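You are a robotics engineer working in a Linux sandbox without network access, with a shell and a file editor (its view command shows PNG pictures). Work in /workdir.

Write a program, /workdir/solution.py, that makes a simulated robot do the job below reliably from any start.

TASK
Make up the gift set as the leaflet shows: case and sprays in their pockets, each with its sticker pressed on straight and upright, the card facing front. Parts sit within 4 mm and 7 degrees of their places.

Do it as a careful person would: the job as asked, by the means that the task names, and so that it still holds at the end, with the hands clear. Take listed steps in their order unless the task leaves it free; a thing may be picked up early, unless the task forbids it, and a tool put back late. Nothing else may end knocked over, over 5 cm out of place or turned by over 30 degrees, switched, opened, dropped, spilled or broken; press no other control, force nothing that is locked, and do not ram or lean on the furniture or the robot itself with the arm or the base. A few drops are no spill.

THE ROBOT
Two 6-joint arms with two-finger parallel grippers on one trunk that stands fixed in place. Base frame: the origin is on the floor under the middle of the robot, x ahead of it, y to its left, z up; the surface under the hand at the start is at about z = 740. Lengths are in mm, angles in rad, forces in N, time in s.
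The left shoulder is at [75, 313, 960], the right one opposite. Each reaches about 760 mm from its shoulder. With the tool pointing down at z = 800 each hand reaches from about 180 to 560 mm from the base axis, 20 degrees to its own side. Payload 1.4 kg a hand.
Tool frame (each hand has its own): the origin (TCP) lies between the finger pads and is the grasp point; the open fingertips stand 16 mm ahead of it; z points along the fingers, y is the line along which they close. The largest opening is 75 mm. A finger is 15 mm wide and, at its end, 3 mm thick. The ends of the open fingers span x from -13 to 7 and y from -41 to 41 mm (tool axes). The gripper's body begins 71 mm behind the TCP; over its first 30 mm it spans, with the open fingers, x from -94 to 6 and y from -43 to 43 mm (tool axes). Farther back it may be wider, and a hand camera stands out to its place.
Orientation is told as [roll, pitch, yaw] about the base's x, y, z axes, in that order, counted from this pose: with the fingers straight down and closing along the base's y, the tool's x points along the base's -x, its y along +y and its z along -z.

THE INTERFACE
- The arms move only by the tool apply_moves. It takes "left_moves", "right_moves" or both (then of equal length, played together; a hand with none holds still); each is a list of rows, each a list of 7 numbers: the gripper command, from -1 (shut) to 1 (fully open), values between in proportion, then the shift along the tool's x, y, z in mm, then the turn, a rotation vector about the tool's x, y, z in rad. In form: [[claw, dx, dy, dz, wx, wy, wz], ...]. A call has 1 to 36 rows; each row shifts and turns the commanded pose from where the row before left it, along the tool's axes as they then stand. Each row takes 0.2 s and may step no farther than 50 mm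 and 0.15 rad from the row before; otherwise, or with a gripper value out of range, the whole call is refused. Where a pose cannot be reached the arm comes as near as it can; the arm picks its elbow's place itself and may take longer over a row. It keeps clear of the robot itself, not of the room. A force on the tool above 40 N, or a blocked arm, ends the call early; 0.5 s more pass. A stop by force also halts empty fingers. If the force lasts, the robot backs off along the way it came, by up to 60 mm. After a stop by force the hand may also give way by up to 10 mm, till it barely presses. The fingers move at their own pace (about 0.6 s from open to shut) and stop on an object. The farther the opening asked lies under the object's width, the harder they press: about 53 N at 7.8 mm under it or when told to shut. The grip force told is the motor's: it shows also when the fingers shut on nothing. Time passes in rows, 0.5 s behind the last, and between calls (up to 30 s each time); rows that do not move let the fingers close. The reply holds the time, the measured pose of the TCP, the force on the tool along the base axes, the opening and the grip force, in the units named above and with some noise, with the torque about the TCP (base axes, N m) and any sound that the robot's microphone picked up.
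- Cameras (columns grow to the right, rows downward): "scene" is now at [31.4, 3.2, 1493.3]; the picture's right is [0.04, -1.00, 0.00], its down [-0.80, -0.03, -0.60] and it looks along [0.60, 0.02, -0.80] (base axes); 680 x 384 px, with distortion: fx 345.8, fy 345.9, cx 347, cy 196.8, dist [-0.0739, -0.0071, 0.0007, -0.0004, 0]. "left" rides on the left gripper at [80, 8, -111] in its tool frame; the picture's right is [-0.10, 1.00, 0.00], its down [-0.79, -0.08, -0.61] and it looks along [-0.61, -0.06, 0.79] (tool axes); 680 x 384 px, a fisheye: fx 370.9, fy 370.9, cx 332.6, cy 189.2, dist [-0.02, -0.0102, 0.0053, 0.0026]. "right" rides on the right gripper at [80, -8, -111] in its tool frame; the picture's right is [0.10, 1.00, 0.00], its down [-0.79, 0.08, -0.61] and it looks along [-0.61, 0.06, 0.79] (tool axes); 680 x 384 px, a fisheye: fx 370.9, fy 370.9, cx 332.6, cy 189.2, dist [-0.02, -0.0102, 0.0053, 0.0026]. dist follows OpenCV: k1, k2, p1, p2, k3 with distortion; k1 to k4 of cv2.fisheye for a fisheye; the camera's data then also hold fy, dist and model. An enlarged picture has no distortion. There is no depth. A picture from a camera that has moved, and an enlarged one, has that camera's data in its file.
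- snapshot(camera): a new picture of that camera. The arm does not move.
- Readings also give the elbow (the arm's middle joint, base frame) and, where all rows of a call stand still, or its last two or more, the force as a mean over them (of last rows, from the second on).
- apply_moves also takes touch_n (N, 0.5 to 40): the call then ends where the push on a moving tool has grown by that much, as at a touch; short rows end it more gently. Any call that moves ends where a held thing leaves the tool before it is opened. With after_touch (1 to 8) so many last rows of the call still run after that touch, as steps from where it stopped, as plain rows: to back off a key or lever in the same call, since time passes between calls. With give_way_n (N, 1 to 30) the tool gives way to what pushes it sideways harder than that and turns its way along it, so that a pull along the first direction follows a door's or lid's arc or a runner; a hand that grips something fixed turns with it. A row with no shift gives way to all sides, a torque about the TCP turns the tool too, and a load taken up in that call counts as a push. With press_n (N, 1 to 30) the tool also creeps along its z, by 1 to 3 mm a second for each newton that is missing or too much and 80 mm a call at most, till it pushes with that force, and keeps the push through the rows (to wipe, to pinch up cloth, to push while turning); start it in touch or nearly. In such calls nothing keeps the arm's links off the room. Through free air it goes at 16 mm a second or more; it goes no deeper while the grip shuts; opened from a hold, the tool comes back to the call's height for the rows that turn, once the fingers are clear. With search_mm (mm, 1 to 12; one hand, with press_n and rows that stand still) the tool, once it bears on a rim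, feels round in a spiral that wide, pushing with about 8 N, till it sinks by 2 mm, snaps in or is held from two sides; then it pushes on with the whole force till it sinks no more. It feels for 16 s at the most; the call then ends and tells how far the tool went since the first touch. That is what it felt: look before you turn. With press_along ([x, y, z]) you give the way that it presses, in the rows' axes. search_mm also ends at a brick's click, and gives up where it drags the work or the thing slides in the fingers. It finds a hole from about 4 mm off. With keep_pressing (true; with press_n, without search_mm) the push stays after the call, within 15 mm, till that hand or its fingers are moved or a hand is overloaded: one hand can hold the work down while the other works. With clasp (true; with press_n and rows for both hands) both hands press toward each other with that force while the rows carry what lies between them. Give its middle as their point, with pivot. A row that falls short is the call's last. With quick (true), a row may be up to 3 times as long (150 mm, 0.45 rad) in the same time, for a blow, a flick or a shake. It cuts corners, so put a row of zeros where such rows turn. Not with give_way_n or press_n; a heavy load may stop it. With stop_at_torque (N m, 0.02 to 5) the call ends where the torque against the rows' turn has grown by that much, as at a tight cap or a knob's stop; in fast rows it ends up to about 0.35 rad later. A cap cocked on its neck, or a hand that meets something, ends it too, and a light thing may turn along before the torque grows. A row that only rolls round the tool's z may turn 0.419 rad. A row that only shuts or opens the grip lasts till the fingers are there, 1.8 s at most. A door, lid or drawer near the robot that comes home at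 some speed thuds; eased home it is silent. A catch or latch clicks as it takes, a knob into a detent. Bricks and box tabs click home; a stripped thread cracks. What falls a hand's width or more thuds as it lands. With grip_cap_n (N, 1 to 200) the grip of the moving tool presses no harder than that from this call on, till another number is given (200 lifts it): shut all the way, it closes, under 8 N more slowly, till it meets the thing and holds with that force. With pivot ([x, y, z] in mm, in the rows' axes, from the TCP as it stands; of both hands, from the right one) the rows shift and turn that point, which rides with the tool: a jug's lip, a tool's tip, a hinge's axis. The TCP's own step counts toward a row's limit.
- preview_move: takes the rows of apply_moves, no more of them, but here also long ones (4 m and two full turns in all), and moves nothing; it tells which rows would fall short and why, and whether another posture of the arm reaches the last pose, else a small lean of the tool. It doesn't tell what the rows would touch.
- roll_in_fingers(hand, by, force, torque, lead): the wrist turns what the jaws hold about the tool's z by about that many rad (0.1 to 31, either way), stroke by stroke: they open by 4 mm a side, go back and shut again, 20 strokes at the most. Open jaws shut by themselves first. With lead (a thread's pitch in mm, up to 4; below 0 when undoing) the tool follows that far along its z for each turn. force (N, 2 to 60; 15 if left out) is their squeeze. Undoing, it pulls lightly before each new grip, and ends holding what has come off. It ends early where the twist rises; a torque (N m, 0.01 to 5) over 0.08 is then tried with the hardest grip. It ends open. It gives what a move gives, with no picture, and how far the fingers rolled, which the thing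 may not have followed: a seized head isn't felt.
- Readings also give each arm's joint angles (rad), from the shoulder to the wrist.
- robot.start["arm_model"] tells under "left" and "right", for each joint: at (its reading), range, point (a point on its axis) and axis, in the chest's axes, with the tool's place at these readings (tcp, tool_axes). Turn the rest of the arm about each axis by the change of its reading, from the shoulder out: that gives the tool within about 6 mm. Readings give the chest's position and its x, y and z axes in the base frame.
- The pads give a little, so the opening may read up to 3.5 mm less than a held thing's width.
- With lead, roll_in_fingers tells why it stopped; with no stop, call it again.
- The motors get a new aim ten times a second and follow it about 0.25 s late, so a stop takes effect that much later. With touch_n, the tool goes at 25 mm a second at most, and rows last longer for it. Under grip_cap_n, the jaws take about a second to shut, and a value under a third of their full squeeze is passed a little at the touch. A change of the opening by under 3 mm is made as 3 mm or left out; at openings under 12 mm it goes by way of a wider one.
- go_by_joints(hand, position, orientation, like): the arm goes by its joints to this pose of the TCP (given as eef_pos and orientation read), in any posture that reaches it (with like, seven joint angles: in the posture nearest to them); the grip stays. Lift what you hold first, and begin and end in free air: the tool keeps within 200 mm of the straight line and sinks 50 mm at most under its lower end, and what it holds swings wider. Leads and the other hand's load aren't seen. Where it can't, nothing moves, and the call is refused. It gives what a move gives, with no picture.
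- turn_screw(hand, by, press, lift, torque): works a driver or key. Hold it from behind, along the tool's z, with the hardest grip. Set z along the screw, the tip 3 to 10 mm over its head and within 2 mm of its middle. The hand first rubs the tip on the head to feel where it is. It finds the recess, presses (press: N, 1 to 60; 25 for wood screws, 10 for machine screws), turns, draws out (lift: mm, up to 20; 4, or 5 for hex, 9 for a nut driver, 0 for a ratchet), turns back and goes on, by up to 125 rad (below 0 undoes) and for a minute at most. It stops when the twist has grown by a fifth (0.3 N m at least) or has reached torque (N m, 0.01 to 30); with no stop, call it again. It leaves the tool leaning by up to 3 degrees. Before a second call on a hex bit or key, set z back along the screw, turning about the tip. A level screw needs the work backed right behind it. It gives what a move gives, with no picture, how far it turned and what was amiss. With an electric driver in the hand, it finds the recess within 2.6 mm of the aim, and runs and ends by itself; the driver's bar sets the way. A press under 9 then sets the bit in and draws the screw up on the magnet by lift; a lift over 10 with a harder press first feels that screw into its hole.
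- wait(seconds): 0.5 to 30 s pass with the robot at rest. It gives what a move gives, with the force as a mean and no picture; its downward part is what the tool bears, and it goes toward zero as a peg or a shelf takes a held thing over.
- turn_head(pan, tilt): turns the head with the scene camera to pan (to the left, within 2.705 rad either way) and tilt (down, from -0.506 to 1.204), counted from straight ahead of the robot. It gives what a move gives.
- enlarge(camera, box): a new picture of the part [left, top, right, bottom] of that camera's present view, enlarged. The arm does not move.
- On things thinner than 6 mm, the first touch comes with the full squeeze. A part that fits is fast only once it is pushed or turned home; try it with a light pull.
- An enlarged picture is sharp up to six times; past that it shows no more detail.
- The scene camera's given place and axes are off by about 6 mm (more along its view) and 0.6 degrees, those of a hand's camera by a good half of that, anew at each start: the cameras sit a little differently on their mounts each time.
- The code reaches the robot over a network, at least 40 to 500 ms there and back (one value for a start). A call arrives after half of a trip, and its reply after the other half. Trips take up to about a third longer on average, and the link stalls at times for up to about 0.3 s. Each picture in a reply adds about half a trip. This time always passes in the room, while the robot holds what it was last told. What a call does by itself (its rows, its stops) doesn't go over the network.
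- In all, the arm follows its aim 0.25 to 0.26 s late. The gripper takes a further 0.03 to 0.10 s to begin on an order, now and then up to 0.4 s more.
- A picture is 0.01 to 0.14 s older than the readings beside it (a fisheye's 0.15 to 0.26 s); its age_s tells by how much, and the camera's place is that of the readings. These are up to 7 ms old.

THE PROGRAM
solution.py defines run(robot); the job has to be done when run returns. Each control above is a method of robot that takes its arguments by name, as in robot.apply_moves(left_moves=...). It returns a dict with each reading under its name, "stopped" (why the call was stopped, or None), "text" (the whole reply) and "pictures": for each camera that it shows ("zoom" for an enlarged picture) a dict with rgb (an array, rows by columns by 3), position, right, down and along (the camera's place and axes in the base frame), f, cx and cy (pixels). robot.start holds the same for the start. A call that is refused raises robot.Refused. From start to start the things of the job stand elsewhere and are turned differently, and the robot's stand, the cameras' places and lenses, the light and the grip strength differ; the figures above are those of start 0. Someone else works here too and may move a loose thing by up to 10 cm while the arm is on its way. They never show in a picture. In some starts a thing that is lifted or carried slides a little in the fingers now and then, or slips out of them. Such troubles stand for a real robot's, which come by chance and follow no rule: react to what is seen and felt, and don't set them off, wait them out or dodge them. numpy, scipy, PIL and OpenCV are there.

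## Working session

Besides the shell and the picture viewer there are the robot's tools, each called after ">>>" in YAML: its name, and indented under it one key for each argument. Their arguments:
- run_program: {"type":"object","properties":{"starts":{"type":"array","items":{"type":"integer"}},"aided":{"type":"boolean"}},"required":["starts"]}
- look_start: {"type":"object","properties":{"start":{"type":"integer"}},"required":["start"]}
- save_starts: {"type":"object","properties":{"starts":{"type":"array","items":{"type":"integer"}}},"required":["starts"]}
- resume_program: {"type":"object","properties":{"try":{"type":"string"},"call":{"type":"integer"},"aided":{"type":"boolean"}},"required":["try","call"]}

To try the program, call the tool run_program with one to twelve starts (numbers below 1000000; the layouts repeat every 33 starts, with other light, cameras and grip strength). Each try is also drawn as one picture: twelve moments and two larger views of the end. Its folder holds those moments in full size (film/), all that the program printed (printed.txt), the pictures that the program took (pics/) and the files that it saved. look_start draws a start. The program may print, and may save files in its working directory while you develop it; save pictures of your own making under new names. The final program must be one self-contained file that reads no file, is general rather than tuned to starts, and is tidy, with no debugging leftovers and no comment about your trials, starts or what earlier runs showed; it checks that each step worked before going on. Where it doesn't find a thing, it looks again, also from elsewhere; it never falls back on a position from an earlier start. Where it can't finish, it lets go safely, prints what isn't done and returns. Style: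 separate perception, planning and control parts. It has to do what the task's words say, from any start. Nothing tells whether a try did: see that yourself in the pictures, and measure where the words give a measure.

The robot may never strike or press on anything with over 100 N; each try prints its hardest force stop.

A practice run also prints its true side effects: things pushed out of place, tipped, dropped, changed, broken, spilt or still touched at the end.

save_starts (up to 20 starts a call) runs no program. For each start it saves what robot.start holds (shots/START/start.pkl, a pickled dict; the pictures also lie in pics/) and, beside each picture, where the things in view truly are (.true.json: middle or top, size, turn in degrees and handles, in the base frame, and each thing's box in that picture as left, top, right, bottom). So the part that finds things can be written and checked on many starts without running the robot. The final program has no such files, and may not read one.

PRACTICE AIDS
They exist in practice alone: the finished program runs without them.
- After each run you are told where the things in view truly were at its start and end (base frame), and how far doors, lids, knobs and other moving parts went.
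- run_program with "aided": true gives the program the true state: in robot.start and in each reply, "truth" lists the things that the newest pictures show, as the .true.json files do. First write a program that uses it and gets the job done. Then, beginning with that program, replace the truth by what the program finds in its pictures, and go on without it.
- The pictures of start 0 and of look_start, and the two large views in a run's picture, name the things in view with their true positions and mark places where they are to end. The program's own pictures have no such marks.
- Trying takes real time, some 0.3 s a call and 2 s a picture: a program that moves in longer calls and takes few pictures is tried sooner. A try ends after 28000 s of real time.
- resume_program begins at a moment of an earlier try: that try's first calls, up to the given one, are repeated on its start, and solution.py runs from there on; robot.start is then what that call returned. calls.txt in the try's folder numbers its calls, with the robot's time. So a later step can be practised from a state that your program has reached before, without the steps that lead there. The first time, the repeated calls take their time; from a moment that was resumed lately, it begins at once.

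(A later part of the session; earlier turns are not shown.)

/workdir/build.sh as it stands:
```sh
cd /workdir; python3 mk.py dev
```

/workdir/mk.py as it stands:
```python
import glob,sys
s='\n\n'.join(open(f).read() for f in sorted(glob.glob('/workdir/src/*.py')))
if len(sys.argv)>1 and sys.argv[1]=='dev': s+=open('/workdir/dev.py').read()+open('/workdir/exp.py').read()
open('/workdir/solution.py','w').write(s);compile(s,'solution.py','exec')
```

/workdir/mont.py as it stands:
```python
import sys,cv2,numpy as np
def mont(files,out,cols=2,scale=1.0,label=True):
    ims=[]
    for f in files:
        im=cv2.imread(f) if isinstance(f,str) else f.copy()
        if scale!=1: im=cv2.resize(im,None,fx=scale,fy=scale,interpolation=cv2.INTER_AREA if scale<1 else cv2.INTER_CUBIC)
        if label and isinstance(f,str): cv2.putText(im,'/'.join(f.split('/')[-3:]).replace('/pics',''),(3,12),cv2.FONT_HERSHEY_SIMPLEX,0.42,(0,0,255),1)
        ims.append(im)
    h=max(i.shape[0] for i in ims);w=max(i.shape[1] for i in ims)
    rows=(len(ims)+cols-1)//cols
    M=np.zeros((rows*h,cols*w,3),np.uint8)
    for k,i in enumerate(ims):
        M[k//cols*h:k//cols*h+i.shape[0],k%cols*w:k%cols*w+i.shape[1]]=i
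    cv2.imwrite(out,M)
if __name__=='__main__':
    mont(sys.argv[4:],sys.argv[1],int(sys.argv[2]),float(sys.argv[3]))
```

```bash
cd /workdir && ls runs/092_start25/pics | grep -E '^4[0-5].*png' ; cat runs/092_start25/printed.txt; cd runs/092_start25/pics && python3 ../../../mont.py /workdir/m.png 3 0.6 404_zoom.png 411_zoom.png 419_zoom.png 427_zoom.png 435_zoom.png 446_zoom.png; cd /workdir; cat dev.py | head -150; cat exp_cardonly.py; cat exp_full.py
```

```text
400_zoom.png
420_zoom.png
421_zoom.png
422_zoom.png
423_zoom.png
424_zoom.png
425_zoom.png
429_zoom.png
430_zoom.png
433_zoom.png
434_zoom.png
436_zoom.png
437_zoom.png
443_zoom.png
451_zoom.png
459_zoom.png
Gave up on 'the card in its slot': the card was not found.
Not done: the card in its slot.
# ---- dev hooks (not part of the final program)
import pickle,os,time,sys
np.set_printoptions(precision=2,suppress=True,linewidth=200)
class Dev: n=0;calls=0;t=0;robot=None;tag=''
def log(*a):
    with open('log.txt','a') as f: print('[%d %.0fs]'%(Dev.calls,Dev.t),*a,file=f)
def fmt(T): return '%s rpy%s'%(T[:3,3].round(1),np.degrees(Rotation.from_matrix(T[:3,:3]).as_euler('xyz')).round(1))
def tw(e): return '%s %sdeg'%(e[:3].round(1),np.degrees(e[3:]).round(1))
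class Spy:
    def __init__(s,r): s._r=r;s.start=r.start;s.Refused=r.Refused;Dev.robot=s;s.truth={}
    def __getattr__(s,k):
        def f(**kw):
            Dev.calls+=1;r=getattr(s._r,k)(**kw);Dev.t=r.get('time_s',Dev.t);s.last=r
            for t in r.get('truth') or []: s.truth[t['name']]=t
            if r.get('stopped'): log('STOPPED',k,r['stopped'])
            extra=[l for l in r['text'].split('\n') if not l.startswith(('left_','right_','chest','head pan','time_s')) and 'joints allow' not in l and 'times; it has' not in l and l!='taken']
            if extra: log('TEXT',extra)
            return r
        return f
_vi=View.__init__
def _view_init(s,p,pose,gains=None):
    _vi(s,p,pose,gains);Dev.n+=1;s.n=Dev.n
    cv2.imwrite('v%03d.png'%Dev.n,np.asarray(p['rgb'])[...,::-1])
    
    pickle.dump(dict(f=p['f'],cx=p['cx'],cy=p['cy'],pose=pose,gains=gains,truth=dict(Dev.robot.truth)),open('v%03d.pkl'%Dev.n,'wb'))
View.__init__=_view_init
_fo=fit_outline
def fit_outline(views,pieces,pose,freedom,spacing=2.0,floor=-np.inf):
    F=_fo(views,pieces,pose,freedom,spacing,floor);Dev.k=getattr(Dev,'k',0)+1
    if sys._getframe(2).f_code.co_name=='<genexpr>': Dev.k-=1;return F
    log(' fit',Dev.k,sys._getframe(1).f_code.co_name,'v',[v.n for v in views],'sup %.2f seen %.2f'%(F.support,F.seen),'d',tw(difference(F.pose,pose)),'->',fmt(F.pose))
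    pickle.dump(dict(views=[(v.n,v.pose,v.hidden) for v in views],pieces=[(p.corners,getattr(p.test,'__name__',''),p.solid) for p in pieces],pose=pose,freedom=freedom,spacing=spacing,floor=floor,fit=tuple(F)),open('f%03d.pkl'%Dev.k,'wb'))
    return F
class _P(pickle.Pickler):
    def persistent_id(s,o):
        for i,t in enumerate(PARTS+STICKERS):
            if o is t: return 'T:%d'%i
        return 'robot' if isinstance(o,Spy) else ('G:'+o.__name__ if (isinstance(o,type) or callable(o)) and getattr(o,'__name__',None) in globals() and globals()[o.__name__] is o and getattr(o,'__module__','')==__name__ else None)
class _U(pickle.Unpickler):
    def persistent_load(s,i): return Dev.robot if i=='robot' else (PARTS+STICKERS)[int(i[2:])] if i[0]=='T' else globals()[i[2:]]
def checkpoint(name,obj):
    _P(open('cp_%s.pkl'%name,'wb')).dump((Dev.calls,obj));log('CHECKPOINT',name,'call',Dev.calls)
def restore(run,name):
    Dev.calls,obj=_U(open('/workdir/runs/%s/cp_%s.pkl'%(run,name),'rb')).load();return obj
_move=Arm.move
def _move2(s,pose,speed=12.0,extra=0.0,by_way_of=()):
    p0=s.pose;r=_move(s,pose,speed,extra,by_way_of);by=sys._getframe(1).f_code.co_name
    with open('moves.txt','a') as f: print(Dev.calls,s.side[0],by,'to',pose[:3,3].round(1),'len %.1f'%norm(pose[:3,3]-p0[:3,3]),'err',tw(difference(s.pose,pose)),'F',s.force,'gap',s.gap,file=f)
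    return r
Arm.move=_move2

_ti=Trouble.__init__
def _t_init(s,*a): _ti(s,*a);sys._getframe(1).f_code.co_name!='do' and log('TROUBLE',*a)
Trouble.__init__=_t_init
def tpose(name):
    t=[v for k,v in Dev.robot.truth.items() if name in k]
    if not t: return np.eye(4),0
    t=t[0];return flat_pose(t['centre'],rad(t['yaw']+90))@make_pose([0,7.5*('spray' in t['name']),0]),t['tilt']
def vs(W,name,pose):
    """believed pose against truth, both in the box frame"""
    if not Dev.robot.truth: return ''
    B=tpose('gift box')[0] if any('gift box' in k for k in Dev.robot.truth) else make_pose([500,265+tpose('navy')[0][1,3],760])
    T,tilt=tpose(name);T=inverse(shifted(B,[0,0,12]))@T;P=inverse(W.scene.box)@pose
    return 'TRUE %s yaw %.0f tilt %s | believed %s'%(T[:3,3].round(1),np.degrees(yaw_of(T)),tilt,fmt(P))
def trace(cls,name,after=None):
    f=getattr(cls,name)
    def g(s,*a,**k):
        log('>',cls.__name__,name);r=f(s,*a,**k)
        if after: log('  ',name,after(s,r))
        return r
    setattr(cls,name,g)
_key=lambda s:s.part.name.split()[0]+(' mask' if s.part is CASE else ' pocket')
trace(PartStep,'refit',lambda s,r:vs(s,_key(s),s.place))
trace(PartStep,'look_at_load',lambda s,r:vs(s,_key(s),s.arm.pose@s.held)+' held '+fmt(s.held))
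trace(PartStep,'approach',lambda s,r:fmt(r.grasp)+' goal '+fmt(r.goal))
for n in('put','let_go','recover'): trace(PartStep,n)
def vsk(s,pose): return vs(s,s.sticker.name,pose)+' part '+vs(s,s.sticker.part.name.split()[0]+(' mask' if s.sticker.part is CASE else ' pocket'),s.scene.places[s.sticker.part.name]).split('|')[0]
trace(StickerStep,'fit',lambda s,r:vsk(s,r)+' goal '+fmt(inverse(s.scene.box)@s.goal))
_fls=Scene.fit_laid_sticker
def _fls2(s,st,views):
    r=_fls(s,st,views);T,tilt=tpose(st.name);P=tpose(st.part.name.split()[0]+(' mask' if st.part is CASE else ' pocket'))[0]
    log('   LAID',st.name,'off',r is not None and tw(r),'TRUE off',(inverse(P)@T)[:3,3].round(1)-[st.middle,0,st.part.size[2]/2],'yaw %.0f tilt'%np.degrees(yaw_of(inverse(P)@T)),tilt);return r
Scene.fit_laid_sticker=_fls2
for n in('plan','peel','bring','line_up','release','press'): trace(StickerStep,n)
_play=Arm.play
def _play2(s,path,extra=0.0):
    j0=s.joints;_play(s,path,extra);e=difference(s.read_pose,s.chain.pose(path[-1]))
    if norm(e[:3])>20 or norm(e[3:])>.06:
        log('SHORT',s.side,tw(e),'from',j0,'to',path[-1],'got',s.joints,'rows',len(path))
Arm.play=_play2
_send=Arm.send
def _send2(s,commands,**o):
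    _send(s,commands,**o);r=Dev.robot.last
    with open('stiff.pkl','ab') as f: pickle.dump((s.side,s.command,s.joints,r[s.side+'_ft_force'],r[s.side+'_ft_torque'],sys._getframe(3).f_code.co_name),f)
Arm.send=_send2

def tcard(s):
    t=[v for k,v in Dev.robot.truth.items() if 'card' in k]
    return 'CARD true %s yaw %s tilt %s'%(t[0]['centre'],t[0]['yaw']+90,t[0]['tilt']) if t else ''
def bcard(s,P): 
    off=s.scene.box[:3,3]-[500,round((s.scene.box[1,3]-8)/50)*50+5,772]
    return ' bel %s %s'%((transform(P,Z*61)-off).round(1),fmt(P).split('rpy')[1])
trace(CardStep,'look_at_load',lambda s,r:tcard(s)+bcard(s,s.arm.pose@s.held)+' slant %d el %.2f'%(s.slant,s.arm.joints[2])+' tip in card '+str(transform(inverse(s.held),Z*TIP).round(1)))
for n in('approach','draw_out','reach_down','take_up','change_grip','insert','lift','let_go'): trace(CardStep,n)
_cr=Scene.card_foot
def _cr2(s,v): r=_cr(s,v);log('RAISED',r,tcard(s));return r
Scene.card_foot=_cr2
_pc=plan_tilt
def plan_tilt(a,c,r):
    p=_pc(a,c,r);log('PLAN tilt',p);return p
_dab=StickerStep.dab
def _dab2(s,arm,tool,point):
    r=_dab(s,arm,tool,point)
    with open('dabs.txt','a') as f: print(Dev.calls,s.sticker.name[:4],arm.side[0],r,tw(difference(arm.pose,shifted(tool,point))),'F',arm.force,'j',arm.joints,file=f)
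    return r
StickerStep.dab=_dab2
_note=Arm.note
def _note2(s,r): _note(s,r);s.force=np.array(r[s.side+'_ft_force'])
Arm.note=_note2
trace(CardStep,'lean',lambda s,r:'%.1f %s box %s gap %s x %.1f el %.2f'%(r,tcard(s),tpose('gift box')[0][0,3],s.arm.gap,(inverse(s.scene.slot())@s.arm.pose)[0,3],s.arm.joints[2]))
trace(StickerStep,'misalignment',lambda s,r:tw(r))
def run(robot):
    robot=Spy(robot);W=Workplace(robot);W.prepare();S=CardStep(W);checkpoint('card',W)
    log('DONE',carry_out(S));log('END',tcard(S))
def final_truth():
    T=Dev.robot.truth
    if not T: return
    B=shifted(tpose('gift box')[0],[0,0,12]);out=[]
    for p,k in zip(PARTS,('mask case','blue pocket','pink pocket')):
        P,tilt=tpose(k);P=inverse(B)@P;out.append('%s %s y%.0f t%s'%(k[:4],(P[:3,3]-[POCKET_X,p.pocket,p.size[2]/2-p.depth]).round(0),np.degrees(yaw_of(P)),tilt))
        s=[s for s in STICKERS if s.part is p][0];S,tilt=tpose(s.name);S=inverse(B)@S
        out.append('%s %s y%.0f t%s'%(s.name[:3],(S[:3,3]-[POCKET_X+s.middle,p.pocket,p.size[2]-p.depth]).round(0),np.degrees(yaw_of(S)),tilt))
    C,tilt=tpose('card');C=inverse(B)@C;out.append('card %s y%.0f t%s'%((C[:3,3]-[SLOT_X,0,42]).round(0),np.degrees(yaw_of(C)),tilt))
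    log('FINAL',' | '.join(out).replace('.',''))
_co=carry_out
def carry_out(step):
    checkpoint(step.aim.split()[1]+('_st' if 'sticker' in step.aim else ''),step.workplace);return _co(step)
_run=run
def run(robot):
    _run(Spy(robot));final_truth()[ WARN:0@0.014] global loadsave.cpp:275 findDecoder imread_('404_zoom.png'): can't open/read file: check file path/integrity
Traceback (most recent call last):
  File "/workdir/runs/092_start25/pics/../../../mont.py", line 16, in <module>
    mont(sys.argv[4:],sys.argv[1],int(sys.argv[2]),float(sys.argv[3]))
    ~~~~^^^^^^^^^^^^^^^^^^^^^^^^^^^^^^^^^^^^^^^^^^^^^^^^^^^^^^^^^^^^^^
  File "/workdir/runs/092_start25/pics/../../../mont.py", line 6, in mont
    if scale!=1: im=cv2.resize(im,None,fx=scale,fy=scale,interpolation=cv2.INTER_AREA if scale<1 else cv2.INTER_CUBIC)
                    ~~~~~~~~~~^^^^^^^^^^^^^^^^^^^^^^^^^^^^^^^^^^^^^^^^^^^^^^^^^^^^^^^^^^^^^^^^^^^^^^^^^^^^^^^^^^^^^^^^
cv2.error: OpenCV(4.12.0) /io/opencv/modules/imgproc/src/resize.cpp:4208: error: (-215:Assertion failed) !ssize.empty() in function 'resize'
```

View /workdir/m.png

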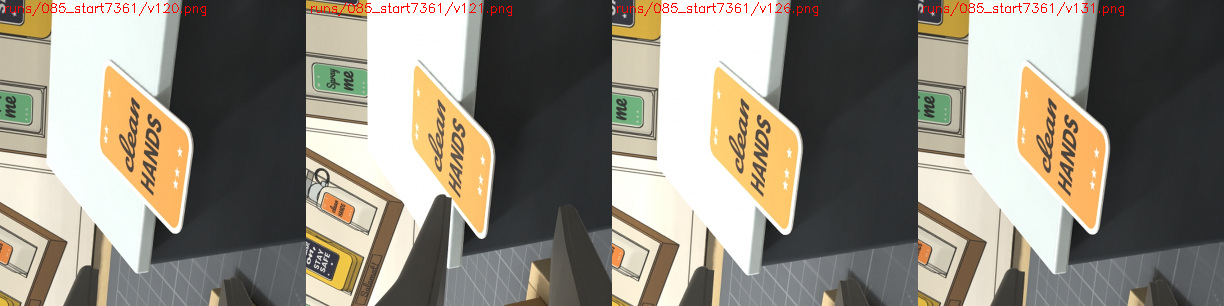

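```bash
cd /workdir && ls runs/092_start25/pics | grep png | awk -F_ '$1>=395 && $1<=490' | tr '\n' ' '; cat runs/092_start25/pics/443_zoom.json; echo; head -5 runs/092_start25/calls.txt; grep -n enlarge runs/092_start25/calls.txt | awk '$1+0>370' | head -30
```

```text
400_zoom.png 420_zoom.png 421_zoom.png 422_zoom.png 423_zoom.png 424_zoom.png 425_zoom.png 429_zoom.png 430_zoom.png 433_zoom.png 434_zoom.png 436_zoom.png 437_zoom.png 443_zoom.png 451_zoom.png 459_zoom.png 467_zoom.png 475_zoom.png 484_zoom.png {"position": [30.1, 0.0, 1491.7], "right": [0.0002, -1.0, 0.0], "down": [-0.8125, -0.0002, -0.583], "along": [0.583, 0.0001, -0.8125], "f": 2485.7, "cx": 1173.9, "cy": 453.1, "age_s": 0.054}
1 1.4 s go_by_joints
2 2.7 s apply_moves
3 2.9 s enlarge
4 4.4 s go_by_joints
5 5.7 s apply_moves
374:374 724.1 s enlarge
375:375 724.5 s enlarge
376:376 725.0 s enlarge
377:377 725.3 s enlarge
378:378 725.8 s enlarge
379:379 726.6 s enlarge
382:382 734.7 s enlarge
383:383 735.3 s enlarge
386:386 742.9 s enlarge
387:387 743.3 s enlarge
389:389 746.3 s enlarge
390:390 746.6 s enlarge
396:396 757.7 s enlarge
404:404 770.6 s enlarge
411:411 781.2 s enlarge
419:419 793.3 s enlarge
427:427 804.6 s enlarge
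435:435 816.6 s enlarge
446:446 842.5 s enlarge
447:447 843.0 s enlarge
448:448 843.8 s enlarge
450:450 847.7 s enlarge
452:452 850.3 s enlarge
456:456 857.6 s enlarge
457:457 858.0 s enlarge
458:458 858.8 s enlarge
460:460 862.7 s enlarge
462:462 865.6 s enlarge
466:466 873.4 s enlarge
467:467 873.8 s enlarge
```

```bash
cd /workdir/runs/092_start25/pics && ls | grep png | awk -F_ '$1>484 && $1<505' | tr '\n' ' '; python3 ../../../mont.py /workdir/m.png 4 0.55 436_zoom.png 437_zoom.png 443_zoom.png 451_zoom.png 459_zoom.png 467_zoom.png 475_zoom.png 484_zoom.png; sed -n '380,396p' ../calls.txt
```

```text
495_zoom.png 496_zoom.png 497_zoom.png 499_zoom.png 501_zoom.png 380 732.3 s apply_moves
381 734.4 s apply_moves
382 734.7 s enlarge
383 735.3 s enlarge
384 740.9 s apply_moves
385 742.6 s apply_moves
386 742.9 s enlarge
387 743.3 s enlarge
388 746.1 s apply_moves
389 746.3 s enlarge
390 746.6 s enlarge
391 748.2 s apply_moves
392 750.9 s apply_moves
393 754.2 s apply_moves
394 755.9 s apply_moves
395 757.5 s apply_moves
396 757.7 s enlarge
```

View /workdir/m.png

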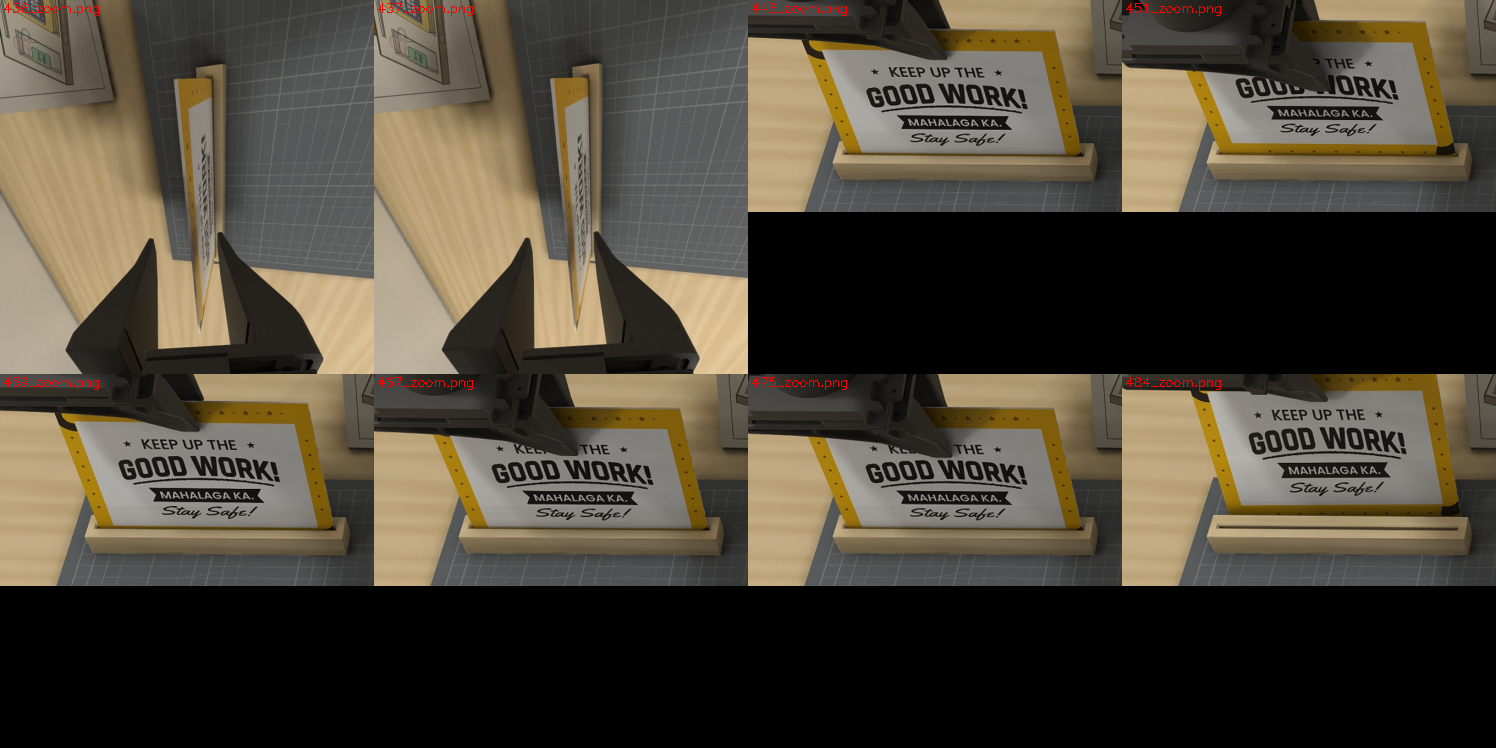

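```bash
cd /workdir && cp exp_full.py exp.py && sh build.sh; cat cardsum.sh
```

```text
for r in runs/$1*; do echo -n "${r#runs/} "; grep -E "RAISED|draw_out|take_up|PLAN|TROUBLE.*(card|left the)" $r/log.txt | sed -n "/PLAN/,\$p" | sed -E 's/^\[[0-9]+ [0-9]+s\] //; s/> CardStep draw_out/D/; s/> CardStep take_up/T/; s/RAISED ([-0-9.]+) CARD true \[([0-9]+).0, [0-9.]+, ([0-9]+).0\] yaw [-0-9.]+ tilt ([0-9]+)/\1(\2,\3,\4)/; s/PLAN tilt ([0-9]+).*/t\1/; s/TROUBLE.*left the.*/!/; s/TROUBLE the card //' | tr '\n' ' ' | cut -c1-260; done
```

>>> run_program:
  starts: [25]
  aided: true

```text
start 25: the program ran to its end; ended at 866 s after 458 calls; force stops 0; side effects: none; picture: runs/093_start25/film.png
truly, at the start (base frame, mm): yellow mask case middle [490.0, 192.0, 759.0], turned -88.0 degrees; pink pocket spray middle [509.0, 371.0, 765.0], turned 84.0 degrees; blue pocket spray middle [496.0, 269.0, 765.0], turned -86.0 degrees; navy sticker middle [556.0, -260.0, 814.0], turned -90.0 degrees; green sticker middle [543.0, -320.0, 814.0], turned -90.0 degrees; orange sticker middle [543.0, -200.0, 814.0], turned -90.0 degrees; yellow greeting card middle [628.0, 290.0, 811.0], turned -90.0 degrees; gift box middle [500.0, 5.0, 760.0], turned -90.0 degrees; gift set board middle [545.0, 5.0, 753.0], turned -90.0 degrees; sticker peel block middle [572.0, -260.0, 781.0], turned -90.0 degrees
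truly, at the end (base frame, mm): yellow mask case middle [487.0, 5.0, 774.0], turned -90.0 degrees; pink pocket spray middle [487.0, 80.0, 777.0], turned -90.0 degrees; blue pocket spray middle [487.0, -85.0, 777.0], turned -90.0 degrees; navy sticker middle [487.0, 5.0, 785.0], turned -90.0 degrees; green sticker middle [465.0, 86.0, 794.0], turned -89.0 degrees; orange sticker middle [465.0, -78.0, 794.0], turned -90.0 degrees; yellow greeting card middle [564.0, 5.0, 814.0], turned -90.0 degrees; pen pot middle [-15.0, 630.0, 799.0], turned 180.0 degrees; sticker peel block middle [570.0, -260.0, 781.0], turned -90.0 degrees
The gift set is made up.
```

```bash
cd /workdir && sh cardsum.sh 093; echo; sed -n '/CardStep approach/,/change_grip/p' runs/093_start25/log.txt | cut -c1-220 | head -40; grep -E 'draw_out|reach_down|settle' runs/093_start25/moves.txt | tail -20 | cut -c1-200; sh cardsum.sh 085; echo; sh cardsum.sh 091; echo; sh cardsum.sh 084
```

```text
093_start25 t16 t16 D 4.75(634,827,1) 5.0(637,827,3) T 

[396 764s] > CardStep approach
[396 764s] PLAN tilt 16
[400 773s]  fit 115 fit_standing_card v [142] sup 0.92 seen 0.48 d [ 1.  -0.4 -6.3] [-0.   0.3  0.2]deg -> [626.1 291.4 743.5] rpy[-0.2 -3.3 -0.3]
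[400 773s] PLAN tilt 16
[403 776s]  fit 116 fit_standing_card v [143] sup 0.51 seen 0.46 d [-0.4 -0.1 -1.5] [-0.   0.4 -0. ]deg -> [625.7 291.4 742. ] rpy[-0.2 -2.9 -0.3]
[403 776s] > CardStep draw_out
[409 787s] RAISED 4.75 CARD true [634.0, 291.0, 827.0] yaw 0.0 tilt 1
[409 787s] > CardStep reach_down
[412 792s] RAISED 5.0 CARD true [637.0, 291.0, 827.0] yaw 0.0 tilt 3
[412 792s] > CardStep take_up
[416 803s] > CardStep look_at_load
[417 803s]  fit 117 <genexpr> v [146] sup 0.32 seen 0.93 d [-0.4 -3.   3.5] [-2.7  0.4  0.3]deg -> [472.6 275.2 776.3] rpy[-2.7  0.9  0. ]
[417 803s]  fit 118 <genexpr> v [146] sup 0.98 seen 0.80 d [ 0.9 -0.8 20. ] [-2.  -0.6  0.2]deg -> [474.1 277.4 807.7] rpy[-2.  -0.2 -0. ]
[417 803s]  fit 119 <genexpr> v [146] sup 0.98 seen 0.80 d [ 0.6 -0.9  5.4] [-2.  -0.7  0.2]deg -> [473.8 277.3 808.1] rpy[-2.  -0.2 -0. ]
[417 803s]  fit 120 <genexpr> v [146] sup 0.98 seen 0.80 d [ 0.1 -1.2 -9.1] [-2.  -0.7  0.2]deg -> [473.5 277.  808.6] rpy[-2.  -0.2 -0.1]
[417 803s]  fit 121 <genexpr> v [146] sup 0.98 seen 0.80 d [ -0.2  -1.3 -23.8] [-2.1 -0.7  0.1]deg -> [473.3 276.9 808.9] rpy[-2.  -0.2 -0.1]
[417 803s]    look_at_load CARD true [477.0, 275.0, 871.0] yaw 0.0 tilt 2 bel [478.6 276.6 868.7] [-2.  -0.2 -0. ] slant 0 el 1.45 tip in card [ 0.1 -1.8 72. ]
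[417 803s] > CardStep change_grip
196 r settle to [434.3  87.2 808.1] len 1.5 err [ 0.2 -0.7 -1. ] [-0.3  0.1 -0.1]deg F [ 1.  -1.8 -2. ] gap 0.0
197 r settle to [434.3  87.2 808.1] len 1.2 err [ 0.5 -0.2 -0.4] [-0.2  0.1 -0.1]deg F [ 2.8  4.2 -3. ] gap 0.0
200 r settle to [433.4  87.3 808.1] len 1.5 err [ 0.3 -1.2 -1.6] [-0.1 -0.2 -0.4]deg F [ 2.2  1.7 -4.3] gap 0.0
201 r settle to [433.4  87.3 808.1] len 2.0 err [ 0.  -1.3 -1.4] [-0.2 -0.1 -0.2]deg F [ 2.8  4.7 -3. ] gap 0.0
202 r settle to [433.4  87.3 808.1] len 1.9 err [ 0.  -1.1 -0.3] [-0.2 -0.  -0.2]deg F [ 2.1  4.5 -2.4] gap 0.0
203 r settle to [433.4  87.3 808.1] len 1.2 err [ 0.1 -0.8 -0.4] [-0.1 -0.  -0.1]deg F [ 2.   2.1 -2.4] gap 0.0
206 r settle to [433.6  88.  808.1] len 1.6 err [-0.4 -1.2 -0.3] [-0.   0.1  0. ]deg F [-2.  -8.1  3.4] gap 0.0
207 r settle to [433.6  88.  808.1] len 1.3 err [ 0.3 -0.8 -0.2] [-0.5 -0.   0. ]deg F [-0.6 -1.1  1.1] gap 0.0
208 r settle to [433.6  88.  808.1] len 0.9 err [ 0.2 -0.7 -0.4] [ 0.  -0.  -0.2]deg F [ 0.5 -0.3 -1.7] gap 0.0
209 r settle to [433.6  88.  808.1] len 0.8 err [ 0.2 -0.7 -0.4] [-0.1 -0.  -0.1]deg F [ 1.   1.8 -1.2] gap 0.0
213 l settle to [478.9  90.5 821.9] len 2.7 err [ 1.1 -0.8 -2. ] [-0.1 -0.1 -0. ]deg F [ 5.6 -3.6 -1. ] gap 0.0
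273 r settle to [443.3   9.5 800.8] len 1.3 err [-0.3  0.1 -0.3] [-0.3  0.1  0.1]deg F [-0.7  0.2  0.1] gap 0.3
277 l settle to [513.5   9.6 813.8] len 2.3 err [-1.5  2.2 -1.1] [0.3 0.6 0.1]deg F [-1.1  0.  -0.1] gap 0.0
278 l settle to [513.5   9.6 813.8] len 2.8 err [-0.2  0.9 -3.2] [-0.   0.1  0.1]deg F [ 3.5 -2.6 -1.1] gap 0.0
355 r settle to [433.9 -74.3 805.2] len 1.1 err [-0.1  0.8  0.3] [ 0.1 -0.   0.1]deg F [ 1.2  1.6 -3.6] gap 0.0
356 r settle to [433.9 -74.3 805.2] len 0.9 err [-0.2  0.6  0.1] [0.1 0.  0.1]deg F [-1.1 -1.1  1.5] gap 0.0
405 l draw_out to [629.7 291.4 828.2] len 45.5 err [ 1.1 -0.   0.3] [-0.  -0.4 -0. ]deg F [0.4 0.6 1.7] gap 40.1
407 l draw_out to [629.7 291.4 828.2] len 1.4 err [ 2.5 -0.3  0.1] [-0.2 -0.5  0.2]deg F [-1.9 -0.2  2. ] gap 16.7
408 l draw_out to [629.7 291.4 852.2] len 24.0 err [ 5.4  0.3 -2.2] [ 0.1 -1.2 -0.1]deg F [ 1.1 -0.2 -2.4] gap 16.3
411 l reach_down to [636.7 291.4 827.8] len 25.4 err [2.5 0.6 2.1] [-0.  -0.7  0.4]deg F [-6.1 -1.1  0.4] gap 26.2
085_start7338 t20 t20 D 0.0(634,811,4) D 9.0(640,827,1) 9.0(641,827,2) T 
085_start7339 t18 t17 D 0.0(634,811,4) D ! 0.0(632,811,2) D 0.25(633,826,2) D 10.0(652,809,8) 10.0(637,809,6) T 
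085_start7340 t19 t18 D 6.25(638,827,3) 6.5(637,827,1) T 
085_start7341 t27 t25 D 4.0(638,827,5) 4.0(636,827,2) T 
085_start7342 t18 t18 D ! 4.75(636,827,2) 4.75(638,827,4) T 
085_start7343 t19 t19 D 6.5(637,827,1) 7.25(638,827,2) T does not go into its slot 
085_start7344 t19 t18 D 4.0(634,827,1) 4.25(637,827,3) T 
085_start7345 t20 t20 D 5.25(633,828,3) 0.0(634,811,4) D 5.5(637,827,2) 5.5(637,827,1) T does not go into its slot 
085_start7359 t21 t21 D 5.75(638,827,3) 6.0(641,827,5) T does not go into its slot 
085_start7360 t19 t19 D 8.25(641,827,2) 8.0(641,827,3) T 
085_start7361 t23 t23 D 0.0(635,813,5) D 4.75(637,827,3) 5.0(639,827,4) T 
085_start7362 t19 t19 D 2.25(634,827,2) 0.0(634,811,4) D 0.0(634,811,4) D 0.0(632,825,1) D 9.25(640,827,1) 10.0(647,809,2) T 

091_start10007 t17 t17 D 5.5(636,827,1) 6.0(639,827,4) T 
091_start10012 t17 t17 D 6.75(636,827,1) 8.5(631,827,6) T 
091_start10047 t26 t26 D 0.0(635,811,5) D 5.5(639,827,5) 5.5(639,827,5) T 
091_start10050 t18 t18 D 0.0(633,811,3) D 5.5(637,827,3) 5.5(637,827,3) T 
091_start7341 t27 t26 D 0.0(634,811,4) D 0.0(635,811,4) D ! 0.0(634,811,4) D 4.0(641,827,6) 4.0(630,827,4) T 
091_start9909 t19 t19 D 9.0(639,827,1) 8.75(636,827,2) T 
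091_start9914 t18 t18 D -0.5(632,825,1) D 7.5(638,827,1) 7.5(640,827,3) T 
091_start9944 t20 t20 D 6.5(637,827,1) 0.0(634,811,4) D 7.0(641,827,4) 7.0(639,827,2) T 
091_start9966 t21 t21 D 2.0(634,827,4) 0.0(634,811,4) D 0.0(635,811,5) D 0.0(634,826,2) D 10.0(655,809,4) 10.0(638,808,12) T 
091_start9980 t19 t18 D 5.75(638,827,3) 5.75(639,827,3) T 
091_start9983 t19 t19 D 5.25(632,829,4) 0.0(635,811,4) D 5.25(637,827,2) 5.75(638,827,3) T 
091_start9985 t20 t20 D 0.0(635,811,4) D 6.5(637,827,2) 7.0(631,827,5) T does not go into its slot 

084_start7326 t22 t22 D 5.25(638,827,4) 5.5(642,827,8) T 
084_start7327 t20 t19 D 0.0(633,811,3) D 7.0(639,827,3) 7.0(635,827,1) T does not go into its slot 
084_start7328 084_start7329 t20 t20 D 5.5(638,827,3) 5.75(641,827,6) T 
084_start7330 t19 t19 D 4.0(637,827,3) 5.0(636,827,2) T 
084_start7331 t18 t19 D 7.5(640,827,3) 7.5(640,827,3) T 
084_start7332 t25 t24 D 4.25(636,827,3) 4.25(640,827,6) T 
084_start7333 t17 t18 D 7.25(638,827,1) 9.25(643,827,5) T 
084_start7334 t17 t17 D 1.5(631,827,1) D 0.0(634,811,5) D 10.0(640,827,1) 10.0(646,809,3) T 
084_start7335 t20 t20 D 10.0(640,827,1) 10.0(642,827,3) T 
084_start7336 t19 t19 D 5.0(637,827,3) 5.5(639,827,5) T 
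084_start7337 t21 t21 D 7.5(638,827,2) 0.0(634,811,4) D ! 0.0(634,811,4) D 8.5(639,827,2) 9.0(641,827,3) T 
```

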